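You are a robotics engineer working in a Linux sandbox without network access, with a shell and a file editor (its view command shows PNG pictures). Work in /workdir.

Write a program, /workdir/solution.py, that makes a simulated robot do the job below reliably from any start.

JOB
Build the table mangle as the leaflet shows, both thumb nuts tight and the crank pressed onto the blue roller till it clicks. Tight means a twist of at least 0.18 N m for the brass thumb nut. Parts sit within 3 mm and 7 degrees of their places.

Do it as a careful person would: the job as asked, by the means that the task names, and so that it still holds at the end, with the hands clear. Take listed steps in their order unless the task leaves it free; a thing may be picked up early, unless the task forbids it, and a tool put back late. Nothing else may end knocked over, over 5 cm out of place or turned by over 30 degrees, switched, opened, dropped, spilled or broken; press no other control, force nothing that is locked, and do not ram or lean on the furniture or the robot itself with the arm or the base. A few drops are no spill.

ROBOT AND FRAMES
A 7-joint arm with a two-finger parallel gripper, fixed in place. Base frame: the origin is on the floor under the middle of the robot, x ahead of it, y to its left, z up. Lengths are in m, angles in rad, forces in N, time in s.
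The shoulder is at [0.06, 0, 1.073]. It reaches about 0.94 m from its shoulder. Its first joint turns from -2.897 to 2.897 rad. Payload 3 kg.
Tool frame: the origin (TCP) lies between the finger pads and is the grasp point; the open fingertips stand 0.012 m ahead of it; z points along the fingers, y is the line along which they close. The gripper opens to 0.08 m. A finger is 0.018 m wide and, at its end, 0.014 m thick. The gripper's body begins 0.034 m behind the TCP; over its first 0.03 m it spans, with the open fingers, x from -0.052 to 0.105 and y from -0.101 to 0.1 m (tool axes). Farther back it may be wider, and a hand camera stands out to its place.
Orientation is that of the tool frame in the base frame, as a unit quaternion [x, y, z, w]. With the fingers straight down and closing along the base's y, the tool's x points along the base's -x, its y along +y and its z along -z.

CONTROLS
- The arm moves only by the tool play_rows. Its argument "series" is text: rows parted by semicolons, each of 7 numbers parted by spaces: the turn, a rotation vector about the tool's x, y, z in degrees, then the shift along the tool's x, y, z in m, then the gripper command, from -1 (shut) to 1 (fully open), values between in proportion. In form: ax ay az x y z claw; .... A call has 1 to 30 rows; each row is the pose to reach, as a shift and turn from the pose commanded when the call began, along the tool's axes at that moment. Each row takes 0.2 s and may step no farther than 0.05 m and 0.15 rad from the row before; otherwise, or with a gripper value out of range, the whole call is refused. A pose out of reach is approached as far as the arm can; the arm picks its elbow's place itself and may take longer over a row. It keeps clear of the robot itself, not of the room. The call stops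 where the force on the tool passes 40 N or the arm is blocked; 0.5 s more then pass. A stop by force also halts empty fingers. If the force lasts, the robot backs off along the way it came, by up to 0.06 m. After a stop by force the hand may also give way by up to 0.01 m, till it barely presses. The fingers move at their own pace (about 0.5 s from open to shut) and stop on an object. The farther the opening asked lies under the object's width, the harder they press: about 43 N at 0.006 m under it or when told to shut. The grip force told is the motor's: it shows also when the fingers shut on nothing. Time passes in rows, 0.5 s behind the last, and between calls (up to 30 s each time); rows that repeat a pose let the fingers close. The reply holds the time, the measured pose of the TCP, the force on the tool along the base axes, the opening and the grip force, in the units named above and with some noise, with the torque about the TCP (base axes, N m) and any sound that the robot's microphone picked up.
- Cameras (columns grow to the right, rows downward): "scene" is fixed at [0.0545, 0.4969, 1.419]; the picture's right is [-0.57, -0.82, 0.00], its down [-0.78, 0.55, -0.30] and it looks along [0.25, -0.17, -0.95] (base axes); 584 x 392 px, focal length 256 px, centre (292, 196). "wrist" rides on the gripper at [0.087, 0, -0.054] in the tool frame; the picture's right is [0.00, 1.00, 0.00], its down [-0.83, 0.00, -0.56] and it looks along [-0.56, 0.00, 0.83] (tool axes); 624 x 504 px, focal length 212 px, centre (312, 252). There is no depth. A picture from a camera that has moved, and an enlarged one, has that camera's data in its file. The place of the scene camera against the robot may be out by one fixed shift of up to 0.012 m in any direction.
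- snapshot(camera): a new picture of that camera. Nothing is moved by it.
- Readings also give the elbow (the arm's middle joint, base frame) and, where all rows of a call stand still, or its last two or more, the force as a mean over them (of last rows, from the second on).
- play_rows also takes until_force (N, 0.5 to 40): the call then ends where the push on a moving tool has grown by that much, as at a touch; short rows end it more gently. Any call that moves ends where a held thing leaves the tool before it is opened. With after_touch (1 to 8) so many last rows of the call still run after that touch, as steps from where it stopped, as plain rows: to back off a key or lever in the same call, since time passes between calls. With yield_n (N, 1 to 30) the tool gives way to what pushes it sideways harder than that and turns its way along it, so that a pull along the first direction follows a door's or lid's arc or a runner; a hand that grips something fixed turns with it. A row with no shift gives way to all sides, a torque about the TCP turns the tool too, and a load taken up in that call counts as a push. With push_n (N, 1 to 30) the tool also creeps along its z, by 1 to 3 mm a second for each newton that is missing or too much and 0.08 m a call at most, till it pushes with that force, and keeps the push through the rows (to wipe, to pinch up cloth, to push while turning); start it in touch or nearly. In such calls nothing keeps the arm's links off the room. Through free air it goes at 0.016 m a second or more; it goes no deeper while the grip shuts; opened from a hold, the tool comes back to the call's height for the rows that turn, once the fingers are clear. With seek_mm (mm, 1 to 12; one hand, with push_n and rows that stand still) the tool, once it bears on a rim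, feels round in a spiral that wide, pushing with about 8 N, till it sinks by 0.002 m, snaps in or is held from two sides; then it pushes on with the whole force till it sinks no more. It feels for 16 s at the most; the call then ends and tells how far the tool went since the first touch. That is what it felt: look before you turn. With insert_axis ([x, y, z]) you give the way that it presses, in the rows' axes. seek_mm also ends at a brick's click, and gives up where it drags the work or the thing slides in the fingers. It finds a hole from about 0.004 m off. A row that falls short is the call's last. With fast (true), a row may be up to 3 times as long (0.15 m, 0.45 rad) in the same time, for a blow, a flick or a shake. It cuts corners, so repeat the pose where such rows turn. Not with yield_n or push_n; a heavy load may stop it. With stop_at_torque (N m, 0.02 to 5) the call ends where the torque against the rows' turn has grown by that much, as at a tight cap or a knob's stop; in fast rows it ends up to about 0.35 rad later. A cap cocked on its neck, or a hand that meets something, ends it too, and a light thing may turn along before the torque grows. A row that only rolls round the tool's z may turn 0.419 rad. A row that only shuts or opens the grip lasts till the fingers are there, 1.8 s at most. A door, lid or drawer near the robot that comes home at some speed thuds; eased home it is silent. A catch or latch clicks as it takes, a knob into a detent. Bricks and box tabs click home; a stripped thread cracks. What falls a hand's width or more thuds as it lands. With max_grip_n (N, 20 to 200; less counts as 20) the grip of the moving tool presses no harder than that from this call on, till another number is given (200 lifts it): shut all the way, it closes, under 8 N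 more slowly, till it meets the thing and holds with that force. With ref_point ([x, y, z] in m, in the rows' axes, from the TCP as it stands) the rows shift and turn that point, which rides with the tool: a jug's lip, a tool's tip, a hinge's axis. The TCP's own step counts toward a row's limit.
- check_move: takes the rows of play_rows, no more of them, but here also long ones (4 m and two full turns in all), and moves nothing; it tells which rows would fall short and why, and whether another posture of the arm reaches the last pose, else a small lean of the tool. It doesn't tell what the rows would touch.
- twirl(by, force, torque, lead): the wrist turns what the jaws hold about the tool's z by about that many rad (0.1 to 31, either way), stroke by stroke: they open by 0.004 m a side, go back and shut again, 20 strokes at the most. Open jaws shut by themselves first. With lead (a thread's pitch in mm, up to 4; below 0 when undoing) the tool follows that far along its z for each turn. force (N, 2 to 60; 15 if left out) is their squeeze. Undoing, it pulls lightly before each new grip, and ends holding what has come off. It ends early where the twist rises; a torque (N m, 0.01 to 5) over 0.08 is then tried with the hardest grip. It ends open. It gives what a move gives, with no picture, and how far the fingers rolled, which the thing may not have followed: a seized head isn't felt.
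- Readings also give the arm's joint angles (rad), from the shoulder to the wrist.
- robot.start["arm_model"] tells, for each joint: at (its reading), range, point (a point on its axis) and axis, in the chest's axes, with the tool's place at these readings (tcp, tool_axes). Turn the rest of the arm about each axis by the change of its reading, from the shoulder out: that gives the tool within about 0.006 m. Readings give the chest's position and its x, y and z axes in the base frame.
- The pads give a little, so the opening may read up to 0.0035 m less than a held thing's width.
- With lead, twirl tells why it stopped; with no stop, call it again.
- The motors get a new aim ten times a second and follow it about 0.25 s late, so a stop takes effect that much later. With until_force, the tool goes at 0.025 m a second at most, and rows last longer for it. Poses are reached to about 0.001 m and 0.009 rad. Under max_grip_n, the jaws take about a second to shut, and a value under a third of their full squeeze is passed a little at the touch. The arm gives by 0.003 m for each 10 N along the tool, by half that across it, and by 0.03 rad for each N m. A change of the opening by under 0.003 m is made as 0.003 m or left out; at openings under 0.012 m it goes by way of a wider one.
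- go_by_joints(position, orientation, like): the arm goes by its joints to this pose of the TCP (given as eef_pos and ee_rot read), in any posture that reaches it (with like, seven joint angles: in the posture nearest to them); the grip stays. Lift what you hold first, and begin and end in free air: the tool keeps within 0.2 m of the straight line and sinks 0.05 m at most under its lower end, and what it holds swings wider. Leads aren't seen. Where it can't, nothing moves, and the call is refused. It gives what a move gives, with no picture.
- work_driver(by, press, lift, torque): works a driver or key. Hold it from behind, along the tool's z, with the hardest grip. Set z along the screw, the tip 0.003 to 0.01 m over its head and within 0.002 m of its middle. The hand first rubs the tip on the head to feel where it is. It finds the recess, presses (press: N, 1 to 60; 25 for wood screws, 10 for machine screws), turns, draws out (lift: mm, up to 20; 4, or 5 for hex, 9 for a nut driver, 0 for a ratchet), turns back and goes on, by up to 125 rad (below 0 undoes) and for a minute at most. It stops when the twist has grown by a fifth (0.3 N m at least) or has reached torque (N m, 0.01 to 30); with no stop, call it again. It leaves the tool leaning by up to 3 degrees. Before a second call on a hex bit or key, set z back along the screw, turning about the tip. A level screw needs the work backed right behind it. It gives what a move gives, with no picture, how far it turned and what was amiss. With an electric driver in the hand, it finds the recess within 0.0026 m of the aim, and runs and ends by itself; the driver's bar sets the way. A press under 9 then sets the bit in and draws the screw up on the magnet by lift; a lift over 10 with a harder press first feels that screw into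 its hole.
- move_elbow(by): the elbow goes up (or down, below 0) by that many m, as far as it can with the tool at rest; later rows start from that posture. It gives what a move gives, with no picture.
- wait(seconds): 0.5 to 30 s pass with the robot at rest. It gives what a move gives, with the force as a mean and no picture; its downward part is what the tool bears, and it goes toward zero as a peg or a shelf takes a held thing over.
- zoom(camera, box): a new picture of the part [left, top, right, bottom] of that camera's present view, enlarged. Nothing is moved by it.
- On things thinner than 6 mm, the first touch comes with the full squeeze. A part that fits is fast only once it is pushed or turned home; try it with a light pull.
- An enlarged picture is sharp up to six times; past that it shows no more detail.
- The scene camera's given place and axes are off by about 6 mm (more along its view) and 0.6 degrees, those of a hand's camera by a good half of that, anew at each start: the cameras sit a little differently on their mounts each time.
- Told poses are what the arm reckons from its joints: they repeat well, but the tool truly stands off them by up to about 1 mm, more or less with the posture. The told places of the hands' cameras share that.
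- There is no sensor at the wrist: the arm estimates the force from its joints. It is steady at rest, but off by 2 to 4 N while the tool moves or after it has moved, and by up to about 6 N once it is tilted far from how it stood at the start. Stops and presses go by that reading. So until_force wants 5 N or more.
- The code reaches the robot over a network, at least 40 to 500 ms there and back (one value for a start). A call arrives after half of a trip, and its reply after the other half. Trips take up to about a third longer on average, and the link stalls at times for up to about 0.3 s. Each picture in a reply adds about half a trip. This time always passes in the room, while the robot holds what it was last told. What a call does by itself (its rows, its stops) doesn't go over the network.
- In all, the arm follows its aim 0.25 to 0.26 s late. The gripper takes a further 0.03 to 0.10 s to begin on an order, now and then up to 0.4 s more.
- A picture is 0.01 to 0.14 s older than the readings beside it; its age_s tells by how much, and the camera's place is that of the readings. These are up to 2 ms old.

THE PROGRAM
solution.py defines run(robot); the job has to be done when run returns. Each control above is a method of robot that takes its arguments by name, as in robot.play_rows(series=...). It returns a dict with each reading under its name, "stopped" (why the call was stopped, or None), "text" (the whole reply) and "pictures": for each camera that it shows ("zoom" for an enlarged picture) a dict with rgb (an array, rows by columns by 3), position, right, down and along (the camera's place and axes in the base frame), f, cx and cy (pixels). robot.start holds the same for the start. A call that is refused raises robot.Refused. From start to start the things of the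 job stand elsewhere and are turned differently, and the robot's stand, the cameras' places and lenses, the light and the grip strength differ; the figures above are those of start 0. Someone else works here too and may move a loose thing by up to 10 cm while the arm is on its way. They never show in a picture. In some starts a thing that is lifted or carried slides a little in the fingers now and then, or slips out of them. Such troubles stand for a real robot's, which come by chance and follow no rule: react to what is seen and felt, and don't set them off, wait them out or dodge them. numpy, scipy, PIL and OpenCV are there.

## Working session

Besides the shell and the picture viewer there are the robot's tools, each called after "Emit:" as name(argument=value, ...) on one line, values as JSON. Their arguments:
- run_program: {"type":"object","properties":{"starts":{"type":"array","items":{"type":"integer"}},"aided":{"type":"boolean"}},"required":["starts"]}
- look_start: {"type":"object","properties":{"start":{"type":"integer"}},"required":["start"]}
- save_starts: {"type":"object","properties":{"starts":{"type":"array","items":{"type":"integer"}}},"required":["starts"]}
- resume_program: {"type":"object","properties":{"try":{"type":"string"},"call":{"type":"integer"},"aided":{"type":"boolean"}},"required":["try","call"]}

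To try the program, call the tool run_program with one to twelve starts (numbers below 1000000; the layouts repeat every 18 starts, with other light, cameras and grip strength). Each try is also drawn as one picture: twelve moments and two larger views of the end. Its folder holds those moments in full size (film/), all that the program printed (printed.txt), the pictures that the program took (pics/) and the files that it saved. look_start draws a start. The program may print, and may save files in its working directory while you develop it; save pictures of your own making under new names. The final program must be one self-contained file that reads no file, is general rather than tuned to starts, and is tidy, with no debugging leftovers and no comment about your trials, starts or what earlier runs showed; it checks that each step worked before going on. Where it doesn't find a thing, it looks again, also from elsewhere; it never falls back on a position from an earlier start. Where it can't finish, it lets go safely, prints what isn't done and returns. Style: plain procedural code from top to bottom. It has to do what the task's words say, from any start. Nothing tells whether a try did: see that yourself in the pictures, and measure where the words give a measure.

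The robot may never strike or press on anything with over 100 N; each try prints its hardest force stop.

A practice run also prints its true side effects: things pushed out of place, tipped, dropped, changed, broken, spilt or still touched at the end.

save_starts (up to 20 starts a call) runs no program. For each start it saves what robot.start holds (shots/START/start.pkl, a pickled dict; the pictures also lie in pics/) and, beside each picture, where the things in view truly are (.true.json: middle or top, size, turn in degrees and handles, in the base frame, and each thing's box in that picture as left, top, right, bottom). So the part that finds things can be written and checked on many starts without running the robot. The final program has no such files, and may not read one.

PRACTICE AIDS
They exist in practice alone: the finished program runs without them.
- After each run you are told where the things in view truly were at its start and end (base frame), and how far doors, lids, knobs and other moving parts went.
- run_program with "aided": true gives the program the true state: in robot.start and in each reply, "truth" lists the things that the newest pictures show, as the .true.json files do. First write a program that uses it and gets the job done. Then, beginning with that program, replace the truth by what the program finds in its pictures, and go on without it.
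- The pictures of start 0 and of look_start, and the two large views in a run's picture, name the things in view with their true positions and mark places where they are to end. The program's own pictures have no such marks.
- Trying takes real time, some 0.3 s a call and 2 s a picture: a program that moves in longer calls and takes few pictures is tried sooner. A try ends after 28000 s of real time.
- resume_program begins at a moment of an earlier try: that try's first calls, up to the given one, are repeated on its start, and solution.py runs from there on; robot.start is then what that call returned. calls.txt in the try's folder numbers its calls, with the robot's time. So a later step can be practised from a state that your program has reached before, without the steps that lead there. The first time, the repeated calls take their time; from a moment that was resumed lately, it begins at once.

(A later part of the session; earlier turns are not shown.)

View /workdir/runs/060_start179/film.png

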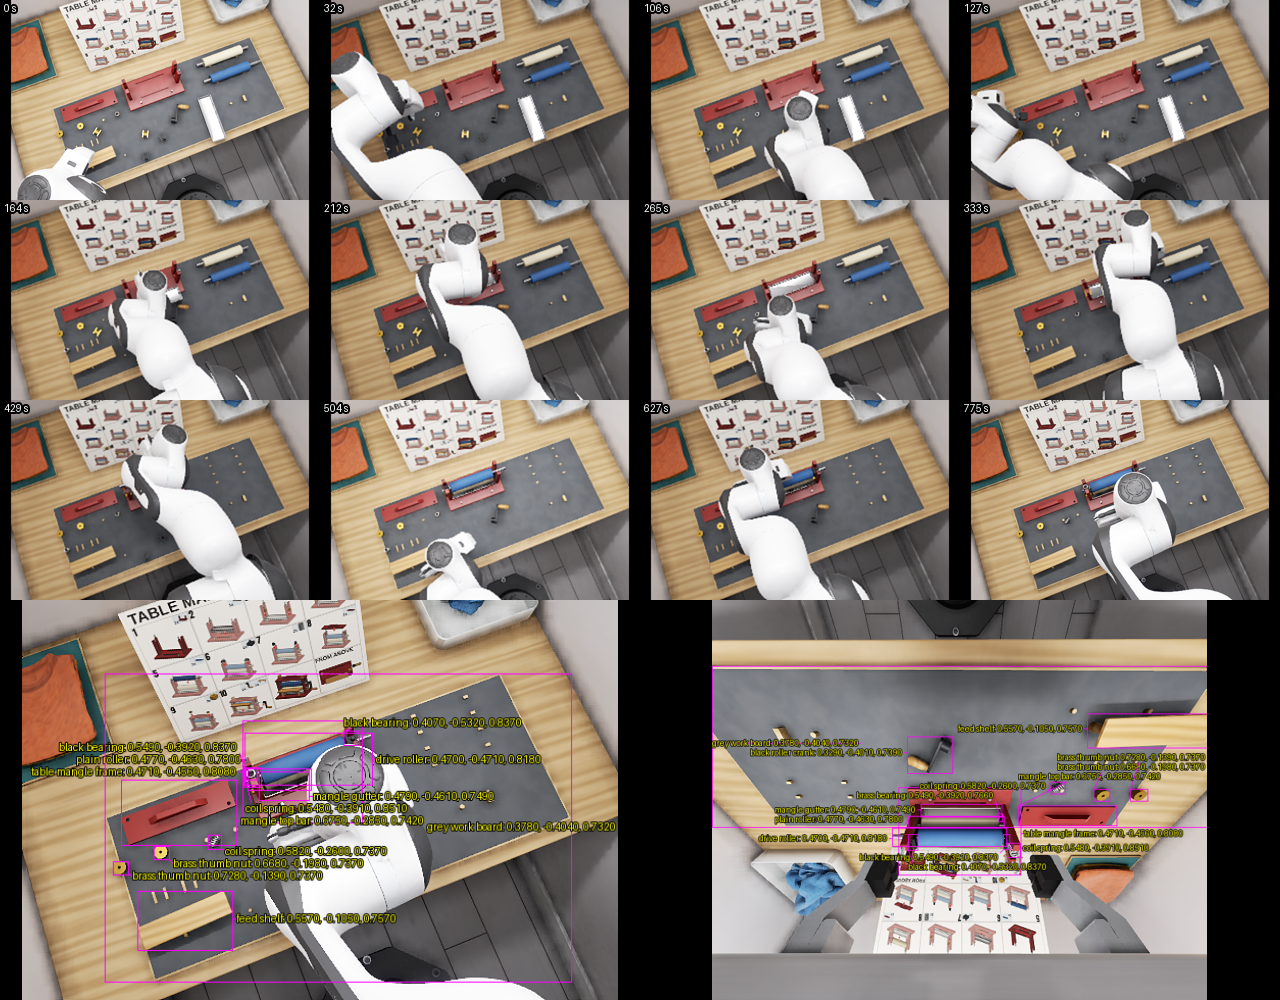

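```bash
cd /workdir; python dev/tile.py dev/t.png 2 1 0 runs/060_start179/pics/491_zoom.png runs/060_start179/pics/493_zoom.png runs/060_start179/pics/487_zoom.png runs/060_start179/pics/489_zoom.png; ls src; wc -l src/*; cat src/70_grip.py
```

```text
00_head.py
10_geom.py
15_parts.py
20_kin.py
30_move.py
40_see.py
45_frame.py
50_find.py
55_room.py
60_look.py
65_survey.py
70_grip.py
80_build.py
    27 src/00_head.py
   177 src/10_geom.py
   129 src/15_parts.py
    79 src/20_kin.py
   128 src/30_move.py
   169 src/40_see.py
    68 src/45_frame.py
   270 src/50_find.py
   209 src/55_room.py
   124 src/60_look.py
   212 src/65_survey.py
   407 src/70_grip.py
   453 src/80_build.py
  2452 total

# ---------------------------------------------------------------- taking hold of parts and putting them down

HOVER = 38
STAND_OFF = 10
CRANK_HANDLE = 48, 58, 0


def around(count):
    return [turn(Z, 180 * k / count)[:3, 0] for k in range(count)]


def grip_spots(part):
    """Where a part can be gripped from above: (point, line of closing, width, tilts of the tool, cost)."""
    name = part.name
    slight, wide = (0, 8, 16, -8, -16, 26), (0, 10, -10, 15, -15, 25, -25, -30, 35, 46)
    if name == "gutter":
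        if part.T[2, 2] < 0:
            return [((x, 0, 4), Y, 55.4, wide, 0) for x in (60, -60, 80, -80)]
        return ([((x, 0, 20), Y, 55.4, slight, abs(x) / 10) for x in (0, 20, -20, 39, -39, 47, -47)]
                + [((x, s * 26.5, 17), Y, 3, slight, 20) for s in ENDS for x in (0, 39, -39)]
                + [((s * 90.5, y, 17), X, 3, wide, 20 + abs(y) / 4) for s in ENDS for y in (0, 12, -12)])
    if name.endswith("roller"):
        return [((x, 0, 0), Y, 38, slight, abs(x) / 5) for x in (0, 12, -12, 22, -22, 31, -31, 47, -47)]
    if name == "top bar":
        return ([((x, 0, 22.5), Y, 13.8, slight, abs(x) / 5) for x in (0, 12, -12, 22, -22, 31, -31)]
                + [((x, 0, 4), Y, 58, slight, 30 + abs(x) / 5) for x in (0, 40, -40)]
                + [((x, s * 24, 4), Z, 7.8, slight, 30 + abs(x) / 5) for s in ENDS for x in (0, 40, -40)])
    if name.endswith("bearing"):
        peg = [((0, 0, 28.7), X, 9, (0, 10, -10, 15, -15), 0)] if name == "black bearing" else []
        return peg + [((0, y, 7), X, 23, wide, abs(y)) for y in (0, 3, -3)] + [((0, 0, 7), Y, 27.8, wide, 12)]
    if name == "spring":
        return [((0, 0, z), axis, 17.2, wide, cost) for z, cost in ((21, 3), (18, 0), (12, 10)) for axis in around(8)]
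    if name == "thumb nut":
        return [((0, 0, 10.5), turn(Z, 15)[:3, :3] @ axis, 25, wide, 0) for axis in around(6)]
    if name == "crank":
        return [((x, 0, 0), Y, 22, tilts, 5 - x + cost) for x in (1, 3, 5)
                for tilts, cost in (((-16, -22, -28), 0), ((0, 16, 22, 28), 25))] + [(CRANK_HANDLE, Y, 18.7, wide, 60)]
    if lean_of(name, part.T) < 30:
        return [((x, 0, 53), Y, 43.8, slight, abs(x) / 5) for x in (0, 30, -30)]
    return [((s * 65, 0, z), X, 16, wide + (-38,), abs(z - 25) / 2) for s in ENDS for z in (25, 14, 8)]


def squared_up(held, point, axis):
    """How a part lies in the hand once the jaws have closed on it along an axis through a point."""
    across = held[:3, :3] @ axis
    spot = apply(held, np.array(point) * MM)
    straight = Rotation.align_vectors([Y * np.sign(across[1])], [across])[0].as_matrix()
    return pose(spot * [1, 0, 1], straight) @ pose(-spot) @ held


def grip_at(part, tool, point, axis, width, cost, back=Z):
    return SimpleNamespace(tool=tool, point=point, axis=axis, width=width, cost=cost, back=back,
                           held=squared_up(inv(tool) @ part.T, point, axis))


def within_reach(grips):
    """Those grips that the arm reaches, the plainest first. A grip that has failed twice is left out."""
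    if not grips:
        return []
    joints, margins = reach_margins([(grip.tool, raised(grip.tool, HOVER), pose(grip.back * HOVER * MM) @ grip.tool)
                                     for grip in grips])
    margins = margins.reshape(-1, 3).min(1)
    for grip, q, margin in zip(grips, joints[::3], margins):
        grip.cost += abs(q[6] - 0.8) + 30 * max(0, 0.2 - margin)
        alike = [T for T in state.failed if distance(grip.tool, T)[0] < 6 and abs(grip.tool[:3, 1] @ T[:3, 1]) > 0.95]
        failures = sum(distance(grip.tool, T)[1] < 12 for T in alike)
        grip.cost += 30 * (len(alike) + failures) if margin > 0.08 and failures < 2 else np.inf
    return sorted((grip for grip in grips if grip.cost < np.inf), key=lambda grip: grip.cost)


def too_low(tool, opening):
    """By how many millimetres the tool has to rise for the fingertips to keep off the ground."""
    tips = apply(tool, hand_shapes(round(opening))[0]["corners"])
    return max(0, (ground_at(tips, 2) - tips[:, 2]).max() / MM + 2.3)


def top_grips(part):
    """Ways to take a part from above as it lies. The hand may go some way with a slope of the line of closing,
    and may roll a little round a roller. The gutter is best measured with the camera over its nearer end."""
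    grips = []
    for point, axis, width, tilts, cost in grip_spots(part):
        across = part.T[:3, :3] @ axis
        slope = 90 - tilt_of(across)
        rolls = (0, 4, -4) if part.name.endswith("roller") else {0, np.clip(slope, -20, 20) * (abs(slope) > 8)}
        if part.name == "spring":
            rolls = (0,) if abs(slope) < 12 else ()
            tilts = (0,) if lean_of(part.name, part.T) < 5 and point[2] > 12 else tilts
        for roll, tilt, side in product(rolls, tilts, (90, -90)):
            if abs(slope - roll) < np.degrees(np.arcsin(min(0.55, 13 / width))):
                upright = pose(apply(part.T, np.array(point) * MM)) @ turn(np.cross(across, Z), roll)
                tool = upright @ pointing_down(heading(across) + side, tilt)
                rise = too_low(tool, width + (24 if roll else 6))
                awkward = cost + abs(tilt) / 4 + abs(roll) / 2 + abs(slope - roll) / 3 + 4 * max(0, rise - 10)
                if part.name == "gutter" and (part.T[:3, :3] @ point) @ tool[:3, 0] < 0:
                    awkward += 8
                back = -tool[:3, 2] if part.name == "feed shelf" else upright[:3, 2]
                grips.append(grip_at(part, raised(tool, rise), point, axis, width, awkward, back))
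    return within_reach(grips)


def leg_grips(shelf):
    """Ways to take the feed shelf by a leg, from the side: in its place the rollers leave no room above it.
    It is held best with the hand well aslant, and one that stands on the board can be set down to suit that."""
    stands = lean_of(shelf.name, shelf.T) < 10 and not within(centre_of(shelf), state.frame, BASE_SPAN)
    grips = []
    for side, end, (yaw, z) in product(TWO_WAYS, ENDS, ((25, 29), (12, 27), (0, 26))[:1 if stands else 3]):
        leg = side @ shift(end * 65, 0, z)
        held_at = leg @ turn(Z, end * yaw) @ shift(y=-6) @ pointing_down(90, 62)
        tool = shelf.T @ held_at
        if tilt_of(-tool[:3, 2]) < 68 and not too_low(tool, 36):
            grips.append(grip_at(shelf, tool, leg[:3, 3] / MM, held_at[:3, 1], 16, 25 - yaw, -tool[:3, 2]))
    return within_reach(grips)


def pick_room(part, grip):
    """Sets how far the jaws open for a grip, and gives the hand's clearance on the way in to it.
    A grip from which the part does not show well counts as tighter."""
    tools = [pose(grip.back * mm * MM) @ grip.tool for mm in (0, 6, 12, 21, 30, HOVER)]
    palm, options = least_room(PALM, grip.tool, placed([part])), []
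    for slack in 7, 4:
        opening = grip.width + 2 * slack
        own = [least_room(hand_shapes(round(opening))[1], tool, placed([part])) for tool in tools]
        around_it = [hand_room(tool, opening, part) for tool in tools[:1] + tools[2::3]]
        options.append((min(slack, palm, *around_it, 0.6 + 1.2 * min(own[1:])) * (own[0] >= 0), opening))
    room, grip.opening = max(options)
    if room < 1:
        return 0
    if least_room(hand_shapes(round(grip.width))[1], grip.tool, standing(part)) < 0.5 or not approachable(tools[-1]):
        return 0
    return max(min(room, 2), room - 8 * (1 - in_sight(some_points(part), grip.tool, part)))


def best_of(options, room_for, enough):
    """The option with the least cost, where each millimetre of room short of enough costs dearly."""
    best, least = None, np.inf
    for option in sorted(options, key=lambda option: option.cost):
        if option.cost >= least:
            break
        room = room_for(option)
        cost = option.cost + 6 * max(0, enough - room)
        if room > 1 and cost < least:
            best, least = option, cost
    return best


def seat_for(held, width, step, slack=0.08, but=None):
    """Of the step's like seats, the one that leaves the hand most room and the joints some slack; and that room."""
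    best = None, -1
    backs = [pose(-step.way * step.depth * share * MM) for share in (0, 0.5, 1)]
    backs += [pose((step.side * mm - step.way * STAND_OFF) * MM) @ backs[-1] for mm in (15, 30) if step.aside]
    tools = [[state.frame @ back @ seat @ inv(held) for back in backs] for seat in step.seats]
    joints, margins = reach_margins(tools)
    for seat, path, q, margin in zip(step.seats, tools, joints[::len(backs)], margins.reshape(-1, len(backs))):
        if margin.min() > slack and tilt_of(-path[0][:3, 2]) < step.lean:
            room = min(hand_room(tool, width + 6, but) for tool in path)
            room = min(room, 12) * min(1, 0.5 + 2 * margin.min()) - 0.1 * abs(q[6] - 0.8)
            best = max(best, (seat, room), key=lambda option: option[1])
    return best


def plan_grip(part, step):
    """A grip in which the part can be put in its place. The crank's handle is too unsteady a hold for that."""
    def room_for(grip):
        room = pick_room(part, grip)
        return min(room + 4, seat_for(grip.held, grip.width, step, but=part)[1]) if room > 1.5 else 0

    if part.name == "feed shelf":
        return best_of(leg_grips(part), room_for, 9)
    if lean_of(part.name, part.T) < (5 if part.name in SMALL else 10):
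        return best_of([grip for grip in top_grips(part) if grip.point != CRANK_HANDLE], room_for, 9)
    return None


def way_down(name, held, width):
    """How to hold the tool to set a held part down on the origin, and what that costs: mainly the lean left over.
    The feed shelf would topple from a lean, so it is laid on its side where it cannot be stood up."""
    options = []
    for tilt, roll in product(range(-64, 65, 2), (0, 16, -16) if name == "top bar" else (0,)):
        tool = turn(X, roll) @ pointing_down(0, tilt)
        corners = apply(tool @ held, SHAPES[name]["corners"])
        tool = pose(-np.r_[apply(tool @ held, middle_of(name))[:2], corners[:, 2].min()]) @ tool
        fall = max(0, 2 - apply(tool, hand_shapes(round(width + 10))[1]["corners"])[:, 2].min() / MM,
                   3 - apply(tool, PALM["corners"])[:, 2].min() / MM)
        lean = lean_of(name, tool @ held)
        if name == "feed shelf" and lean > 5:
            lean = 15 + abs(lean - SHELF_ON_SIDE)
        options.append((lean + 4 * fall + abs(tilt) / 20, raised(tool, fall)))
    return min(options, key=lambda option: option[0])


def plan_shift(part):
    """A grip in which the part can be set down elsewhere, as upright as may be."""
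    grips = top_grips(part)
    for grip in grips:
        grip.cost += 1.5 * way_down(part.name, grip.held, grip.width)[0]
    return best_of(grips, lambda grip: pick_room(part, grip), 4)


def check_again(part):
    """A last look from close by, unless a neighbour hides the part. Sets its pose right and tells by how much,
    or forgets it where it is no longer there."""
    if in_sight(some_points(part), state.tool, part) < 0.5:
        return np.eye(4)
    view = photo(extent(part.name, part.T), 5)
    belief = trust((1.5, 1.5, 0.1 if part.name == "spring" else 0.7), (0.5, 0.5, 2))
    T, share, _ = fit(SHAPES[part.name], part.T, [view], belief, screens=standing(part))
    log('hover fit %.2f' % share, g6(T, part.T)); show(view, part.name, T)  # dev
    if share < 0.45 or distance(T, part.T)[0] > 4:
        state.loose.remove(part)
        raise Trouble("the %s is no longer where it was" % part.name)
    moved, part.T = T @ inv(part.T), T
    return moved


def look_in_hand():
    """Measures how the part lies between the fingers. Once seen there it is taken to stay so,
    unless the picture clearly shows that it has swung about the line of closing, or else that it has slid.
    What is held by a round peg or leg may also have turned about that."""
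    held = state.held
    doubt = trust(0.05, 0.1) if held.seen else trust((1, 1, 0.2), (0.2, 0.2, 1))
    view = photo(extent(held.name, state.tool @ held.T), 16 if held.name in LARGE else 8)
    shape, screens = SHAPES[held.name], standing()
    free, reaches = trust((2, 0.2, 2), (0.6, 2, 0.6), view.tool), (3, 2, 1.5, 1, 0.7, 0.5)
    T, share, _ = fit(shape, view.tool @ held.T, [view], doubt, reaches[1:], screens)
    guesses = [view.tool @ turn(Y, a) @ held.T for a in ((-3, -1.5, 1.5, 3) if held.seen else (0,))]
    if held.name == "black bearing" and held.width < 12:
        guesses += [view.tool @ held.T @ turn(Z, a) for a in (-16, -12, -8, -4, 4, 8, 12, 16)]
    swung = best_fit(shape, guesses, [view], doubt, reaches[1:], screens)
    log('swung %.2f/%.2f' % (share, swung[1]), g6(inv(view.tool) @ swung[0], held.T))  # dev
    if swung[1] > share + 0.06:
        T, share, _ = swung
    near, far = ([view.tool @ shift(x, 0, z) @ turn(Y, a) @ held.T for x, z, a in product(*ranges)] for ranges in (
        ((-3, 0, 3), (0, 3), (-8, 0, 8)), (range(-10, 11, 4), (0, 4, 8, 12), range(-60, 61, 10))))
    if held.name == "feed shelf" and held.width < 20:
        leg = shift(65 * np.sign(inv(held.T)[0, 3]))
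        near += [view.tool @ held.T @ leg @ turn(Z, a) @ inv(leg) for a in range(-24, 25, 2)]
    for guesses in near, far:
        if len(guesses) > 20:
            guesses = sorted(guesses, key=lambda guess: -fit(shape, guess, [view], free, (3, 2))[1])[:8]
        slid = best_fit(shape, guesses, [view], free, reaches, screens)
        log('in hand %.2f/%.2f w %.1f' % (share, slid[1], state.width), g6(inv(view.tool) @ T, held.T), g6(inv(view.tool) @ slid[0], held.T))  # dev
        if slid[1] > share + 0.14:
            T, share, _ = slid
        if share > 0.55:
            break
    show(view, held.name, T)  # dev
    if share < 0.35:
        raise Trouble("the %s does not lie in the hand as it should" % held.name)
    held.T, held.seen = inv(view.tool) @ T, True


def close_on(tool, back, width):
    """Feels the open hand in to a pose and shuts it on something of that width."""
    state.way_back = back, state.aim
    move(pose(back * (HOVER - 8) * MM) @ tool, step=15)
    left = feel(tool, -back, 8, HOVER)
    if left > 5:
        state.unfound = None
        raise Trouble("the fingers met something on their way in")
    if state.reply["stopped"]:
        move(pose(back * 1.5 * MM) @ state.aim)
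    opening = state.opening
    set_opening(0)
    log('gripped w %.1f of %.1f F' % (state.width, width), state.force.round(1), g6(state.tool, tool))  # dev
    if not -4 < state.width - width < 2.5:
        set_opening(opening)
        state.unfound = None
        raise Trouble("the jaws did not close on the part as they should")


def pick(part, grip):
    log('grip', part.name, np.round(grip.point), grip.axis, 'tilt %.0f' % np.degrees(np.arcsin(grip.tool[2, 0])), grip.opening)  # dev
    state.opening = grip.opening
    state.failed.append(grip.tool)
    travel(pose(grip.back * HOVER * MM) @ grip.tool, [grip.tool, raised(grip.tool, 1.5 * HOVER)])
    close_on(check_again(part) @ grip.tool, grip.back, grip.width)
    state.failed.clear()
    state.loose.remove(part)
    state.held = SimpleNamespace(name=part.name, width=grip.width, mishaps=0, seen=False,
                                 T=squared_up(inv(state.tool) @ part.T, grip.point, grip.axis))
    state.way_back = Z, raised(state.aim, HOVER)
    if in_sight(some_points(part), state.tool) > 0.7:
        look_in_hand()
    draw_back()


def let_go(slack):
    """Opens the jaws a little; gives the part as it was left."""
    held, state.held = state.held, None
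    part = Part(held.name, state.tool @ held.T)
    set_opening(held.width + 2 * slack)
    return part


def levelled(name, T):
    """A part as it comes to rest on the board when it is let go in a pose."""
    T = right_way_up(name, T)
    rolls = (0, 180) if name == "crank" else (0, *TOPPLED.get(name, ()))
    up = min(((T @ turn(X, -roll))[:3, 2] for roll in rolls), key=tilt_of)
    R = Rotation.align_vectors([Z], [up])[0].as_matrix() if tilt_of(up) < 45 else np.eye(3)
    return resting(name, pose(R=R) @ T, apply(T, middle_of(name)))


def free_places(held):
    """Tool poses that set the held part down on a free spot of the board, the handiest first."""
    drop = way_down(held.name, held.T, held.width)[1]
    spots = apply(state.board, box(range(-350, 420, 30), range(-240, 0, 30), (0,)) * MM)
    taken = np.vstack([apply(T, shape["skin"][::5]) for shape, T in standing()])
    room = np.array([np.linalg.norm(taken[:, :2] - spot[:2], axis=1).min() / MM for spot in spots])
    tools = np.array([pose(spot) @ turn(Z, yaw) @ drop for spot in spots[room > 40] for yaw in range(0, 360, 30)])
    rooms = np.repeat(np.minimum(room[room > 40], 40 + 1.3 * radius_of(held.name)), 12)
    joints, margins = reach_margins(tools)
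    costs = (np.linalg.norm(tools[:, :2, 3] - state.aim[:2, 3], axis=1) / MM / 8 + 5 * np.abs(joints[:, 6] - 0.8)
             - 100 * np.minimum(margins, 0.35) - rooms)
    return [tools[k] for k in np.argsort(costs) if margins[k] > 0.1]


def spot_for(held, wanted):
    """Where to set the held part down: well out of the way to a wanted part, if there is one,
    and if it can be, so that it can be taken to its place from there."""
    step = next(step for step in STEPS if step.name == held.name)
    hand = [PALM, hand_shapes(round(held.width + 10))[1]]
    fair = []
    for tool in free_places(held):
        part = Part(held.name, levelled(held.name, tool @ held.T))
        if wanted and np.linalg.norm(some_points(part) - centre_of(wanted), axis=1).min() < 125 * MM:
            continue
        if (all(distance(tool, failed)[0] > 50 for failed in state.failed)
                and ground_at(extent(part.name, part.T)).min() == state.board[2, 3]
                and in_reach(raised(tool, 2 * HOVER))
                and least_room(SHAPES[part.name], part.T, standing()) > 18
                and all(least_room(shape, tool, standing()) > 10 for shape in hand) and approachable(raised(tool, 20))
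                and keeps_clear(raised(tool, 160), [raised(tool, 20)], 7)):
            state.loose.append(part)
            aside = not wanted or plan_shift(wanted)
            handy = aside and plan_grip(part, step)
            state.loose.remove(part)
            if handy:
                return tool
            if aside:
                fair.append(tool)
            if len(fair) > 40:
                break
    if not fair:
        raise Trouble("there is no free spot for the %s" % held.name)
    return fair[0]


def set_down_at(tool):
    """Lowers the held part toward a pose of the tool till it stands, and leaves it there."""
    state.way_back = Z, state.aim
    if feel(tool, -Z, 7, HOVER) > 4:
        state.unfound = None
    part = let_go(5)
    state.loose.append(Part(part.name, levelled(part.name, part.T)))
    back_out(HOVER)


def put_down(wanted=None):
    tool = spot_for(state.held, wanted)
    log('put down', state.held.name, on_board(tool[:3, 3]), 'tilt %.0f' % np.degrees(np.arcsin(tool[2, 0])), 'lean %.0f' % lean_of(state.held.name, tool @ state.held.T))  # dev
    state.failed.append(tool)
    travel(raised(tool, 20), [tool, tool @ shift(z=-HOVER)])
    state.failed.clear()
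    set_down_at(tool)


def in_the_way(part):
    """A neighbour without which the part could be taken."""
    others = [other for other in state.loose if other is not part]
    for other in sorted(others, key=lambda other: np.linalg.norm(centre_of(other) - centre_of(part)))[:5]:
        state.loose.remove(other)
        grip = plan_shift(part)
        state.loose.append(other)
        if grip and plan_shift(other):
            return other
    raise Trouble("the hand cannot get at the %s" % part.name)


def shelf_in_mind(part):
    """The feed shelf is tall and tippy, so it is looked at before the hand goes near. Tells whether it is there."""
    return all(locate(other) for other in list(state.loose) if other is not part and other.name == "feed shelf"
               and np.linalg.norm(centre_of(other) - centre_of(part)) < 0.32)


def fetch(step):
    """Finds a part for the step and takes it; one that lies badly, or is in the way, is first set down elsewhere."""
    for _ in range(6):
        if missing() != state.unfound or all(part.name != step.name for part in state.loose):
            survey()
        parts = [part for part in state.loose if part.name == step.name]
        if not parts:
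            raise Trouble("no %s was found" % step.name)
        part = min(parts, key=lambda part: (lean_of(part.name, part.T) // 5, -on_board(centre_of(part))[0]))
        if not (locate(part) and shelf_in_mind(part)):
            continue
        if grip := plan_grip(part, step):
            return pick(part, grip)
        wanted = None
        if not (grip := plan_shift(part)):
            wanted, part = part, in_the_way(part)
            grip = locate(part) and plan_shift(part)
        if grip:
            pick(part, grip)
            put_down(wanted)
    raise Trouble("the %s could not be laid handy" % step.name)
```

View /workdir/dev/t.png

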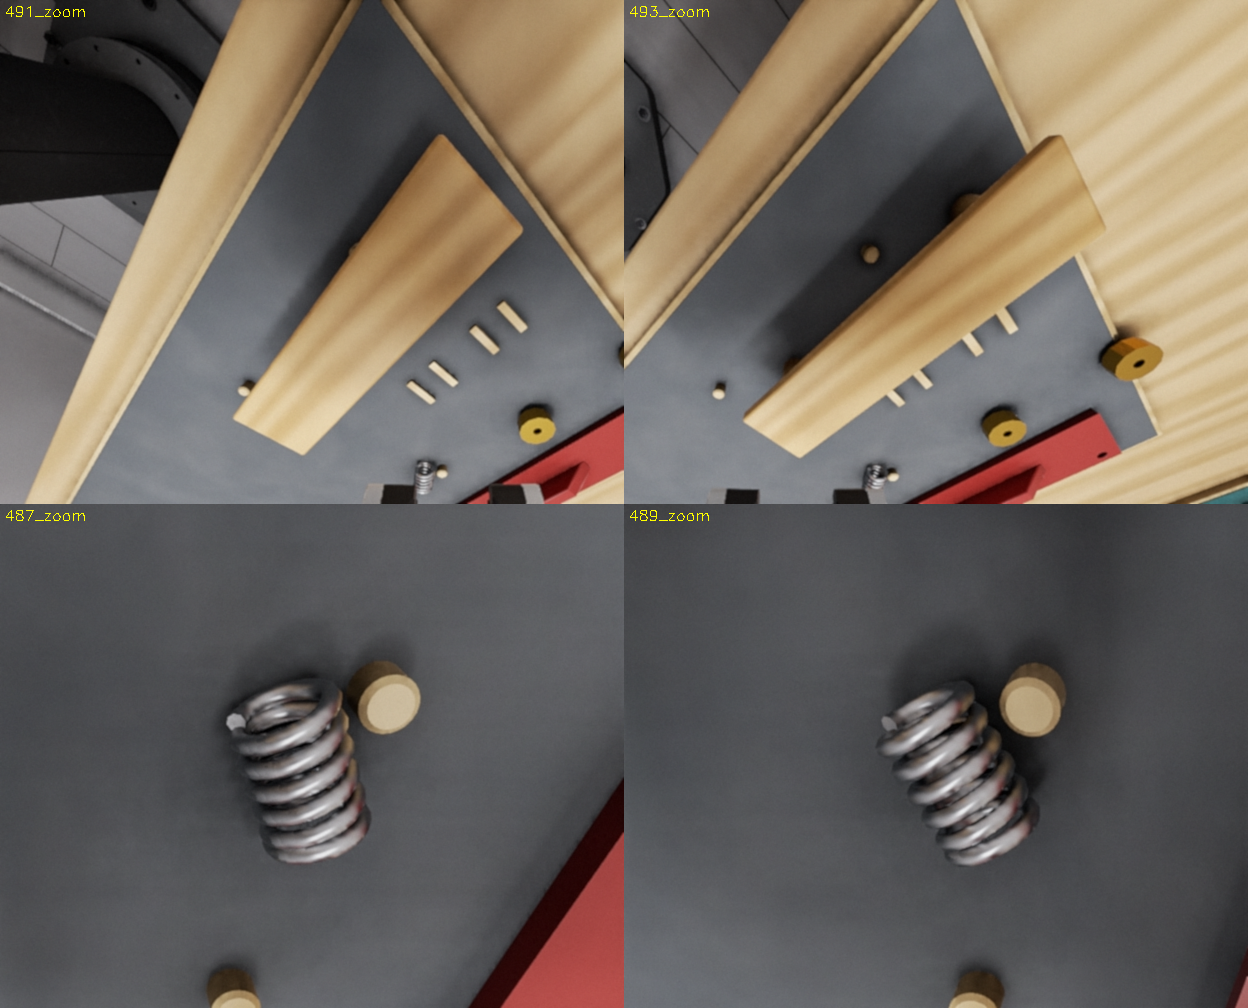

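```bash
cd /workdir; grep -n "# dev" src/80_build.py | cut -c1-200; echo; for d in runs/053_start*; do echo "== $d"; grep -E "SITS black|peg|SITS spring" $d/log.txt | cut -c1-120; done | head -120
```

```text
20:            log('frame shifted %.2f' % share)  # dev
22:    centre = pose(marks.mean(0) * MM); log('frame here %.2f' % share, g6(inv(state.frame) @ T @ centre, centre)); show(view, FRAME, T)  # dev
34:        log('seat room %.1f' % room)  # dev
59:            log('SLID IN', mm) if mm else None  # dev
95:            log('WENT IN', step.name, k, ((aside @ sides) @ state.frame[:3, :3]).round(1), 'tool x', (state.aim[:3, 0] @ state.frame[:3, :3]).round(1)) if k else None  # dev
130:            log('twirl', reply['stopped'], reply.get('fingers rolled'), on_board(state.tool[:3, 3]))  # dev
140:        log('TWIST idle %.2f' % idle, np.round(twists, 2), 'w %.1f' % state.width, state.heard)  # dev
152:        log('seek', state.reply['stopped'], g6(inv(state.frame) @ state.tool, inv(state.frame) @ seated))  # dev
173:        log('press', on_board(state.tool[:3, 3]), state.force @ state.frame[:3, :3], state.heard)  # dev
221:            log('frame in doubt %.2f' % share, g6(frame @ step.place, state.frame @ step.place))  # dev
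243:        built_log(part, step, inv(frame) @ T, share, views, T, frame)  # dev
297:    log('PEG %.2f %.2f' % (share, coil_share), ((inv(bearing) @ coil)[:2, 3] / MM).round(2), 'bearing', g6(inv(frame) @ bearing @ shift(z=14), step.place)[:3], 'coil', (apply(inv(frame) @ coil, [0
314:        log('CENTRE spring %.1f' % off, g6(inv(state.frame) @ state.tool, inv(state.frame) @ across @ tool))  # dev
327:        log('CENTRE', part.name, found[0])  # dev
370:    checkpoint(); log('=====', number, step.name)  # dev
394:            log('TROUBLE', trouble); checkpoint()  # dev
439:    robot = Spy(robot)  # dev
453:    report()  # dev

== runs/053_start148
[291] SITS black bearing 0.97 [-0.5 -0.5 -0.7] 2.8 truth [-1.1 -1.2  0. ] T3 frame [-0.1  0.1  0.6]
[415] SITS black bearing 0.97 [-0.6  0.6 -0.5] 3.8 truth [-1.   0.9 -0. ] T4 frame [-0.3 -0.   0.2]
[461] SITS spring 0.57 [-0.1  0.7 -0. ] 3.2 truth [1.  3.8 0. ] T5 frame [-0.4 -0.1  0.4]
[492] SITS spring 0.56 [-0.3 -0.5 -0. ] 0.2 truth [-1. -2. -0.] T5 frame [-0.3 -0.3  0.1]
[741] SITS black bearing 0.94 [ 0.6 -0.7 -0.1] 4.6 truth [ 1.  -0.5  0. ] T5 frame [-1.   0.1  0.1]
[745] SITS black bearing 0.95 [ 0.9 -0.5 -0.3] 4.4 truth [ 0.4 -0.5 -0. ] T5 frame [-0.7  0.1  0.5]
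== runs/053_start149
[289] SITS black bearing 0.96 [ 0.6 -0.6 -0.8] 3.7 truth [ 1.  -1.1  0. ] T4 frame [-0.1 -0.1  0.5]
[342] SITS black bearing 0.94 [-0.8 -0.5 -0.4] 3.9 truth [-0.3 -0.6 -0. ] T4 frame [-0.   0.1  0.4]
[375] SITS spring 0.52 [-0.3 -0.4 -0. ] 1.8 truth [ 0.3 -3.2  0. ] T5 frame [-0.  -0.1 -0. ]
[480] SITS spring 0.50 [-0.1 -0.3 -0. ] 1.1 truth [-1.  -2.8 -0. ] T175 frame [-0.2  0.3  0.2]
[704] SITS black bearing 0.93 [ 0.6 -0.5 -0.6] 4.2 truth [ 0.2 -0.4  0. ] T5 frame [0.1 0.2 0.8]
[708] SITS black bearing 0.93 [-0.5 -0.4 -0.8] 4.7 truth [-1.8 -0.6 -0. ] T5 frame [ 0.  -0.7  0.3]
== runs/053_start150
[249] SITS black bearing 0.97 [ 0.7 -0.6 -0.8] 3.1 truth [ 1.  -0.4 -0. ] T3 frame [0.1 0.1 1. ]
[308] SITS black bearing 0.94 [-0.4  0.6 -0.4] 4.4 truth [-1.   0.8  0. ] T5 frame [ 0.1 -0.   0.6]
[339] SITS spring 0.71 [ 0.3  0.4 -0. ] 0.8 truth [ 0.3  0.3 -0. ] T1 frame [ 0.4 -0.1  0.7]
[370] SITS spring 0.64 [-0.1 -1.  -0. ] 1.7 truth [-0.3 -1.3  0. ] T1 frame [0.  0.1 0.4]
[729] SITS black bearing 0.94 [ 0.7 -0.9 -0.6] 4.6 truth [ 0.3 -1.1 -0. ] T5 frame [0.5 1.3 0.8]
[733] SITS black bearing 0.95 [-0.4 -0.5 -0.8] 4.2 truth [-1.  -0.6  0. ] T5 frame [0.6 0.2 0.9]
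== runs/053_start151
[290] SITS black bearing 0.94 [ 0.2  0.2 -0.5] 0.7 truth [-0.2  0.2  0. ] T1 frame [-0.2  0.1  0.5]
[325] SITS black bearing 0.95 [-0.8 -0.3 -0.4] 0.3 truth [-1.1 -0.2 -0. ] T0 frame [-0.4  0.6  0.4]
[387] SITS spring 0.62 [ 0.1 -0.5  0. ] 1.0 truth [ 0.9 -1.8  0. ] T3 frame [ 0.1 -0.   0.5]
== runs/053_start152
[279] SITS black bearing 0.97 [ 0.4  0.3 -0.5] 0.5 truth [0.3 0.2 0. ] T0 frame [-0.1  0.1  0.3]
[349] SITS black bearing 0.96 [ 0.2  0.5 -0.3] 3.4 truth [ 0.4  0.9 -0. ] T3 frame [ 0.  -0.   0.2]
[380] SITS spring 0.72 [0.3 0.6 0. ] 0.3 truth [0.3 0.2 0. ] T1 frame [-0.1  0.1  0.3]
[424] SITS spring 0.60 [-0.  -0.1 -0. ] 1.8 truth [-1.  -3.4 -1. ] T5 frame [0.1 0.2 0.7]
[666] SITS black bearing 0.95 [ 0.6 -0.8 -0.3] 4.6 truth [0.3 0.2 0. ] T5 frame [-0.1 -0.1 -0. ]
[670] SITS black bearing 0.96 [-0.4 -0.6 -0.8] 4.7 truth [-1.  -0.5 -0. ] T5 frame [ 0.4 -0.1  0.9]
== runs/053_start153
[270] SITS black bearing 0.93 [ 0.6 -0.6 -0.6] 4.2 truth [1.1 0.2 0. ] T4 frame [-0.2  0.   0.9]
[336] SITS black bearing 0.92 [ 0.5 -0.5 -0.5] 1.0 truth [ 0.5  0.2 -0. ] T1 frame [-0.1  0.6  1.1]
[367] SITS spring 0.52 [ 0.4 -1.1 -0. ] 3.8 truth [ 1.  -2.7  0. ] T5 frame [-0.3 -0.1  0.8]
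[446] SITS spring 0.69 [ 0.3 -1.2 -0. ] 1.7 truth [ 0.5 -1.2 -0. ] T1 frame [0.1 0.  0.8]
[698] SITS black bearing 0.92 [ 0.5 -0.6 -0.6] 4.5 truth [ 0.4 -0.5  0. ] T5 frame [ 0.5 -0.1  0.7]
[702] SITS black bearing 0.95 [-0.5 -0.6 -1.1] 4.2 truth [-1.6 -0.5 -0. ] T5 frame [0.1 0.  0.8]
== runs/053_start154
[272] SITS black bearing 0.92 [ 0.7 -0.6 -0.7] 3.9 truth [ 0.9 -0.7 -0. ] T4 frame [ 0.2 -0.   0.6]
[326] SITS black bearing 0.96 [-0.6  0.2 -0.4] 2.7 truth [-0.4  0.4  0. ] T2 frame [ 0.1 -0.1  0.4]
[357] SITS spring 0.54 [-0.1 -0.6 -0. ] 2.0 truth [ 0.2 -2.8 -1. ] T5 frame [-0.2 -0.1 -0.1]
[402] SITS spring 0.77 [-0.7 -0.9 -0. ] 4.4 truth [-1.1 -3.2  0. ] T5 frame [ 0.4 -0.3 -0.1]
[716] SITS black bearing 0.93 [-0.9 -0.5 -0.2] 3.6 truth [-1.3  0.  -0. ] T5 frame [-0.4  0.2  0.6]
[720] SITS black bearing 0.97 [-0.4 -0.6 -0.7] 4.2 truth [-1.1 -0.4  0. ] T5 frame [-0.5 -0.5  1.1]
== runs/053_start155
[296] SITS black bearing 0.92 [ 0.6 -0.6 -0.5] 3.8 truth [ 0.2 -0.5  0. ] T4 frame [-0.2  0.   0.6]
[350] SITS black bearing 0.94 [-0.5 -0.5 -0.5] 1.3 truth [-1.1  0.2 -0. ] T1 frame [-0.6  0.1  0.5]
[381] SITS spring 0.63 [ 0.3 -1.  -0. ] 2.2 truth [ 0.3 -1.9  0. ] T1 frame [-0.5  0.   0.7]
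[436] SITS spring 0.51 [ 0.1 -1.  -0. ] 1.4 truth [-1.  -2.7 -0. ] T5 frame [-0.4  0.1  0.9]
[659] SITS black bearing 0.92 [ 0.4 -0.4 -0.8] 4.2 truth [ 0.2 -0.5  0. ] T5 frame [-0.4 -0.3  1. ]
[663] SITS black bearing 0.80 [-0.6 -0.3 -0.6] 4.4 truth [-1.1  0.2 -0. ] T5 frame [-0.6 -0.1  0.7]
== runs/053_start156
[270] SITS black bearing 0.91 [ 0.4 -0.5 -0.7] 4.8 truth [ 1.  -0.3 -0. ] T5 frame [0.3 0.1 0.7]
[323] SITS black bearing 0.95 [-0.6  0.6 -0.4] 4.7 truth [-1.   0.7  0. ] T5 frame [ 0.2 -0.1  0.6]
[387] SITS spring 0.72 [-0.3 -0.6 -0. ] 1.9 truth [-0.4 -0.3 -0. ] T1 frame [0.2 0.2 0.5]
[441] SITS spring 0.88 [-0.2 -0.4  0. ] 1.1 truth [ 0.4 -0.7  0. ] T179 frame [ 0.  -0.2  0.7]
[744] SITS black bearing 0.91 [ 0.7 -0.8 -0.6] 4.8 truth [ 0.3  0.4 -0. ] T5 frame [0.1 0.1 0.2]
[748] SITS black bearing 0.93 [-0.4 -0.6 -0.8] 3.9 truth [-1.7 -1.4  0. ] T5 frame [-0.  -1.6  0.7]
== runs/053_start157
[243] SITS black bearing 0.98 [ 0.7 -0.5 -0.9] 3.6 truth [ 0.3 -1.1 -0. ] T4 frame [ 0.1 -0.   0.6]
[299] SITS black bearing 0.92 [-0.4 -0.6 -0.3] 3.8 truth [-0.3 -1.3 -0. ] T4 frame [-0.   0.   0.8]
[331] SITS spring 0.48 [ 0.1 -1.  -0. ] 3.8 truth [ 1.  -3.2 -0. ] T5 frame [0.2 0.  0.8]
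[362] SITS spring 0.67 [-0.5 -0.9 -0. ] 1.8 truth [-1. -2. -0.] T2 frame [-0.  -0.5  0.4]
[657] SITS black bearing 0.94 [ 0.6 -0.8 -0.5] 4.6 truth [ 1.  -0.4 -0. ] T5 frame [-0.4 -0.1  0.2]
[661] SITS black bearing 0.97 [-0.4 -0.6 -0.7] 4.7 truth [-0.3 -1.3 -0. ] T5 frame [-0.3 -0.2  1. ]
== runs/053_start158
[269] SITS black bearing 0.93 [ 0.6 -0.6 -0.5] 3.6 truth [ 1.1 -0.9 -0. ] T4 frame [ 0.2 -0.2  1. ]
[304] SITS black bearing 0.95 [-0.5 -0.6 -0.8] 4.2 truth [-0.2 -0.9  0. ] T4 frame [0.  0.1 0.4]
[336] SITS spring 0.65 [ 0.5 -1.  -0. ] 1.6 truth [ 1.1 -0.9 -0. ] T1 frame [0.2 0.  0.1]
[367] SITS spring 0.63 [-0.2 -0.7 -0. ] 1.5 truth [-0.9 -3.   0. ] T5 frame [ 0.3 -0.2  0.9]
[639] SITS black bearing 0.93 [ 0.5 -0.7 -0.8] 4.9 truth [ 1.1  0.6 -0. ] T5 frame [0.4 0.  0.2]
[643] SITS black bearing 0.94 [-0.5 -0.6 -1.3] 4.7 truth [-0.2 -0.9  0. ] T5 frame [ 0.2 -1.1  0.5]
== runs/053_start159
[362] SITS black bearing 0.91 [ 0.6  0.4 -0.7] 0.1 truth [0.3 0.3 0. ] T0 frame [ 0.1 -0.1  0.1]
[441] SITS black bearing 0.95 [-0.6 -0.5 -0.4] 1.6 truth [-1.  -0.6 -0. ] T2 frame [0.2 0.1 0.1]
[473] SITS spring 0.57 [ 0.  -0.5 -0. ] 0.9 truth [ 1.  -1.9  0. ] T5 frame [0.3 0.3 0.4]
[525] SITS spring 0.53 [-0.1 -0.6 -0. ] 1.9 truth [-1.7 -2.7 -0. ] T5 frame [-0.  -0.2  0.2]
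[796] SITS black bearing 0.92 [ 0.5 -0.7 -0.7] 4.7 truth [ 0.3 -1.1  0. ] T5 frame [-0.1 -0.3 -0.3]
[800] SITS black bearing 0.92 [-0.4 -0.6 -1. ] 4.8 truth [-1.  -0.6 -0. ] T5 frame [-0.3 -0.3  0.7]
```

```bash
cd /workdir; sed -n 1,250p src/80_build.py
```

```text
# ---------------------------------------------------------------- putting parts in

TIGHT = 0.18
TWO_WAYS = [np.eye(4), turn(Z, 180)]
ANY_WAY = [turn(Z, yaw) for yaw in range(0, 360, 15)]


def frame_from_here(marks, frame):
    """The frame's pose as the hand's camera sees it round the marks, free of the arm's own errors.
    Where little of it shows, it is taken on trust only if it has just been seen."""
    view = photo(apply(state.frame, marks * MM), 6)
    screens = placed(state.built) + [(SHAPES[state.held.name], view.tool @ state.held.T)]
    belief, reaches = trust(0.7, 0.1), (2.5, 2, 1.5, 1, 0.7, 0.7)
    T, share, _ = fit(FRAME, frame, [view], belief, reaches, screens)
    if share < 0.7:
        guesses = [frame @ shift(*offset) for offset in product((-1.5, 0, 1.5), repeat=3)]
        shifted = best_fit(FRAME, guesses, [view], belief, reaches, screens)
        if shifted[1] > max(share + 0.15, 0.65):
            log('frame shifted %.2f' % share)  # dev
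            T, share, _ = shifted
    centre = pose(marks.mean(0) * MM); log('frame here %.2f' % share, g6(inv(state.frame) @ T @ centre, centre)); show(view, FRAME, T)  # dev
    if share < 0.5 and frame is state.frame and not state.frame_seen:
        raise Trouble("the mangle's frame does not show as it should")
    return T if share > 0.4 else frame


def bring_near(step):
    """Carries the held part to where its way in begins, or in front of that, and makes sure of how it lies in the hand.
    Gives the tool's poses at the seat and at the beginning of the way in, both counted from the frame."""
    held = state.held
    for _ in range(4):
        seat, room = seat_for(held.T, held.width, step, 0.045)
        log('seat room %.1f' % room)  # dev
        if room < 0.5:
            raise Trouble("the hand has no room to put the %s in as it holds it" % step.name)
        seat = seat @ inv(held.T)
        ways_in = [shift(z=mm) @ pose(-step.way * (step.depth + STAND_OFF) * MM) @ seat for mm in range(0, 61, 15)]
        front = state.frame @ pose(step.side * step.aside * MM)
        way_in = next((tool for tool in ways_in if not step.aside or free_room(front @ tool) > 5), ways_in[-1])
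        carry_to(front @ way_in, [state.frame @ way_in, state.frame @ seat])
        before = held.T
        look_in_hand()
        if max(distance(before, held.T)) < 2:
            return seat @ before @ inv(held.T), way_in @ before @ inv(held.T)
    raise Trouble("the %s keeps sliding in the fingers" % step.name)


def slide_in(goal, way):
    """Feels the held part level along a way to a pose. Where it meets something, it is tried a little to each side.
    Gives the shift that got it there."""
    left = None
    for mm in 0, 3, -3, 6, -6:
        aside = pose(np.cross(way, Z) * mm * MM)
        if mm:
            move(pose(-way * (left + 6) * MM) @ aside @ goal, step=5)
        left = feel(aside @ goal, way, 7)
        if left < 2:
            log('SLID IN', mm) if mm else None  # dev
            return aside
        move(pose(-way * (left + 6) * MM) @ aside @ goal, step=10)
    raise Trouble("the %s met something in front of its place" % state.held.name)


def line_up(step):
    """Brings the held part to its way in and measures it against the frame; gives the tool's pose at the seat.
    The feed shelf hides the frame from there, so it goes by what was seen on the way."""
    seat, way_in = bring_near(step)
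    x, _, z = step.place[:3, 3] / MM
    marks = box((x - 15, x + 15), (-30, 30), (90, 160)) if x else box((-110, 110), (-30, 30), (10, 160))
    frame, aside = state.frame, np.eye(4)
    if step.aside:
        frame = frame_from_here(marks if z > 50 else box((-110, 110), (-70, 0), (10, 60)), frame)
        move(frame @ pose(step.side * step.aside * MM) @ way_in)
        state.way_back = frame[:3, :3] @ step.side, state.aim
        aside = slide_in(frame @ way_in, -frame[:3, :3] @ step.side)
    state.way_back = -state.frame[:3, :3] @ step.way, state.aim
    return aside @ (frame if step.name == "feed shelf" else frame_from_here(marks, frame)) @ seat


def work_in(seated, step, enough):
    """Feels the held part along its way to the seat till it is within so many millimetres. Where it catches, it is
    tried a little to each side, first to the side that it is pushed to; a long part is first drawn clear, as it may
    hang on its far end. One that stops just short of the seat again and again is home, and merely lies lower in the
    fingers than was thought."""
    way = state.frame[:3, :3] @ step.way
    sides = np.array([Y, np.cross(step.way, Y)]) @ state.frame[:3, :3].T
    beyond = 0 if step.early else 1.5
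    for k, aside in enumerate([(0, 0), (1, 0), (-1, 0), (1.8, 0), (0, 1), (0, -1), (-1.8, 0)]):
        goal = pose((aside @ sides + beyond * way) * MM) @ seated
        if k:
            move(pose(-way * back * MM) @ goal, step=5)
        left = feel(goal, way, step.force, max(12, step.depth / 5))
        if left - beyond < enough + 0.4 * k and not wrenched():
            log('WENT IN', step.name, k, ((aside @ sides) @ state.frame[:3, :3]).round(1), 'tool x', (state.aim[:3, 0] @ state.frame[:3, :3]).round(1)) if k else None  # dev
            return
        if not k:
            sides *= np.where(sides @ state.force < 0, -1, 1)[:, None]
        swung = step.name == "feed shelf" and (wrenched() or left < 12)
        back = 5 + max(left, step.depth if step.name in LARGE else 0)
        move(pose(-way * back * MM) @ goal, step=10)
        if swung:
            raise Trouble("the feed shelf has caught with its far leg")
    raise Trouble("the %s did not go in" % step.name)


def lower_in(step):
    """Lets the held part down into its place and leaves it there."""
    work_in(line_up(step), step, 2)
    shelf = step.name == "feed shelf"
    state.built.append(Part(step.name, raised(let_go(5 if shelf else 3).T, -step.early)))
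    if shelf:
        back_out(45)
    draw_back()


def twist_after_turn():
    """Turns the tool on clockwise by a little, and gives the twist about the vertical that the arm then feels."""
    play([state.aim @ turn(Z, 4)] * 2)
    return state.reply["ft_torque"][2]


def tighten(over_nut):
    """Twirls the nut under the tool down its stud, then turns it on with the hardest grip till it bears a twist
    well over that asked for. The jaws open right then, before they ride over the nut's corners and push it back."""
    for _ in range(3):
        for _ in range(4):
            reply = note(state.robot.twirl(by=31, torque=0.3, lead=1))
            state.aim, state.opening = state.tool, state.width
            log('twirl', reply['stopped'], reply.get('fingers rolled'), on_board(state.tool[:3, 3]))  # dev
            if reply["stopped"]:
                break
        wind_back = turn(Z, np.clip(np.degrees(-0.5 - state.joints[6]), -170, 170))
        move(pose(over_nut, state.aim[:3, :3]) @ wind_back, step=2)
        idle = np.mean([twist_after_turn() for _ in range(6)][1:])
        set_opening(0)
        twists = []
        while len(twists) < 24 and (len(twists) < 3 or np.mean(twists[-3:]) < 1.6 * TIGHT):
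            twists.append(twist_after_turn() - idle)
        log('TWIST idle %.2f' % idle, np.round(twists, 2), 'w %.1f' % state.width, state.heard)  # dev
        set_opening(37)
        if np.mean(twists[-3:]) >= 1.6 * TIGHT:
            return True
    return False


def screw_on(step):
    """Sets the held nut on its stud, searching round where it meets the stud's tip, and turns it till it is tight."""
    seated = line_up(step)
    if feel(seated, -Z, 8) > 1.5:
        play([state.aim] * 2, push_n=8, seek_mm=3)
        log('seek', state.reply['stopped'], g6(inv(state.frame) @ state.tool, inv(state.frame) @ seated))  # dev
    if (state.tool - seated)[2, 3] > 4 * MM:
        raise Trouble("the thumb nut did not go onto its stud")
    state.built.append(Part(step.name, raised(state.tool @ state.held.T, -step.early)))
    state.held = None
    if not tighten(at_height(state.tool, seated[2, 3] - (step.early - 0.5) * MM)[:3, 3]):
        state.faults.append("a thumb nut did not get tight")
    draw_back()


def press_on(step):
    """Slides the held crank onto the blue roller's shaft and presses till it clicks. The roller, which gives way
    to the push, is drawn back to the middle, and the crank is left to sink till it hangs."""
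    seated = line_up(step)
    way = state.frame[:3, :3] @ step.way
    state.heard = ""
    work_in(seated, step, 3)
    for _ in range(16):
        if "snap" in state.heard or "click" in state.heard:
            break
        play([pose(way * MM) @ state.aim] * 2)
        log('press', on_board(state.tool[:3, 3]), state.force @ state.frame[:3, :3], state.heard)  # dev
    else:
        raise Trouble("the crank did not click")
    state.built.append(Part(step.name, seated @ state.held.T))
    state.held, width = None, state.held.width
    play(line(state.aim, pose(way * ((seated - state.aim)[:3, 3] @ way)) @ state.aim, 2))
    set_opening(width + 6)
    back_out(60)
    note(state.robot.wait(seconds=25))


# ---------------------------------------------------------------- the leaflet's steps

def step_for(name, place, turns, depth, fasten=lower_in, early=0, way=-Z, lean=40, aside=0, side=-Y, force=11):
    """A step: the part's place in the frame, its like turns there, and how far before it the way in begins. The part
    is let go early by so much, and comes to its way in level from a side, from so far aside."""
    seats = [pose(-way * early * MM) @ place @ T for T in turns]
    return SimpleNamespace(name=name, place=place, seats=seats, depth=depth, fasten=fasten, early=early, way=way,
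                           lean=lean, aside=aside, side=side, force=force)


STEPS = [
    step_for("gutter", shift(z=12), TWO_WAYS, 15, early=2, aside=75),
    *[step_for("brass bearing", shift(s * UPRIGHT_X, 0, 30), TWO_WAYS, 38, early=67) for s in ENDS],
    step_for("plain roller", shift(z=51), TWO_WAYS, 95),
    step_for("blue roller", shift(z=89), TWO_WAYS[:1], 57),
    *[step_for("black bearing", shift(s * UPRIGHT_X, 0, 96), TWO_WAYS, 39) for s in ENDS],
    *[step_for("spring", shift(s * UPRIGHT_X, 0, 110), ANY_WAY, 25) for s in ENDS],
    step_for("top bar", shift(z=POST_TOP), TWO_WAYS, 26, aside=70),
    *[step_for("thumb nut", shift(s * UPRIGHT_X, -s * STUD_Y, 142), ANY_WAY, 11, screw_on, early=6, lean=2)
      for s in ENDS],
    step_for("crank", shift(124.5, 0, 89), [np.eye(4), turn(X, 180)], 18, press_on, way=-X, aside=45, side=X,
             force=8),
    step_for("feed shelf", shift(0, -52.5, 12), TWO_WAYS, 18, lean=70, aside=48, force=8),
]
BLUE_ROLLER = [step.name for step in STEPS].index("blue roller")


def measure(part, step):
    """Looks how a part sits in the frame, from a second side if it seems amiss. Gives its offset from its place in
    the frame's millimetres and how many degrees it is askew, or None where it does not show there."""
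    views, found = [None], None
    for _ in range(2):
        views = look_at(centre_of(part), radius_of(part.name) + (22 if part.name in SMALL else 0), part, views[0])
        if not views:
            break
        frame, share = frame_in(views, (4, 3, 2, 1.5, 1, 0.7))
        if share < 0.3 or distance(frame @ step.place, state.frame @ step.place)[0] > 2.5:
            log('frame in doubt %.2f' % share, g6(frame @ step.place, state.frame @ step.place))  # dev
            follow_frame()
            frame, share = frame_in(views, (4, 3, 2, 1.5, 1, 0.7))
        seen = frame @ inv(state.frame)
        screens = [(SHAPES[other.name], seen @ other.T) for other in state.built if other is not part]
        screens.append((FRAME, frame))
        guesses, belief = [seen @ part.T, frame @ step.place], trust(2, 3)
        if part.name == "crank":
            guesses = [frame @ step.place @ turn(X, angle) for angle in range(-180, 1, 10)]
        elif part.name.endswith("roller"):
            guesses = [frame @ shift(x) @ step.place for x in (-3, 0, 3)]
        elif part.name == "gutter":
            belief = trust((2, 2, 0.3), (0.5, 0.5, 3))
        elif part.name == "spring":
            guesses, belief = [frame @ shift(z=z) @ step.place for z in (0, 10)], trust((2, 2, 0.03), 3)
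        shape, reaches = SHAPES[part.name], (3, 2, 1.5, 1, 0.7, 0.5)
        T, share, _ = best_fit(shape, guesses, views, belief, reaches, screens)
        if share < 0.65 and part.name in ("top bar", "feed shelf"):
            caught = [raised(frame @ step.place, z) @ turn(Z, yaw) @ turn(Y, pitch)
                      for z in (0, 6, 10, 14, 18) for yaw in range(-6, 7, 2) for pitch in range(-6, 7, 2)]
            caught = [slid for _, slid in search(shape, caught, views[0], 1.5, 10, 12)]
            T, share, _ = best_fit(shape, [T] + caught, views, belief, reaches, screens)
        built_log(part, step, inv(frame) @ T, share, views, T, frame)  # dev
        if share > (0.45 if part.name in ("spring", "crank") else 0.56):
            part.T, found = inv(seen) @ T, offset_of(inv(frame) @ T, step)
            if sits_well(found, 2.8):
                break
    return found
```

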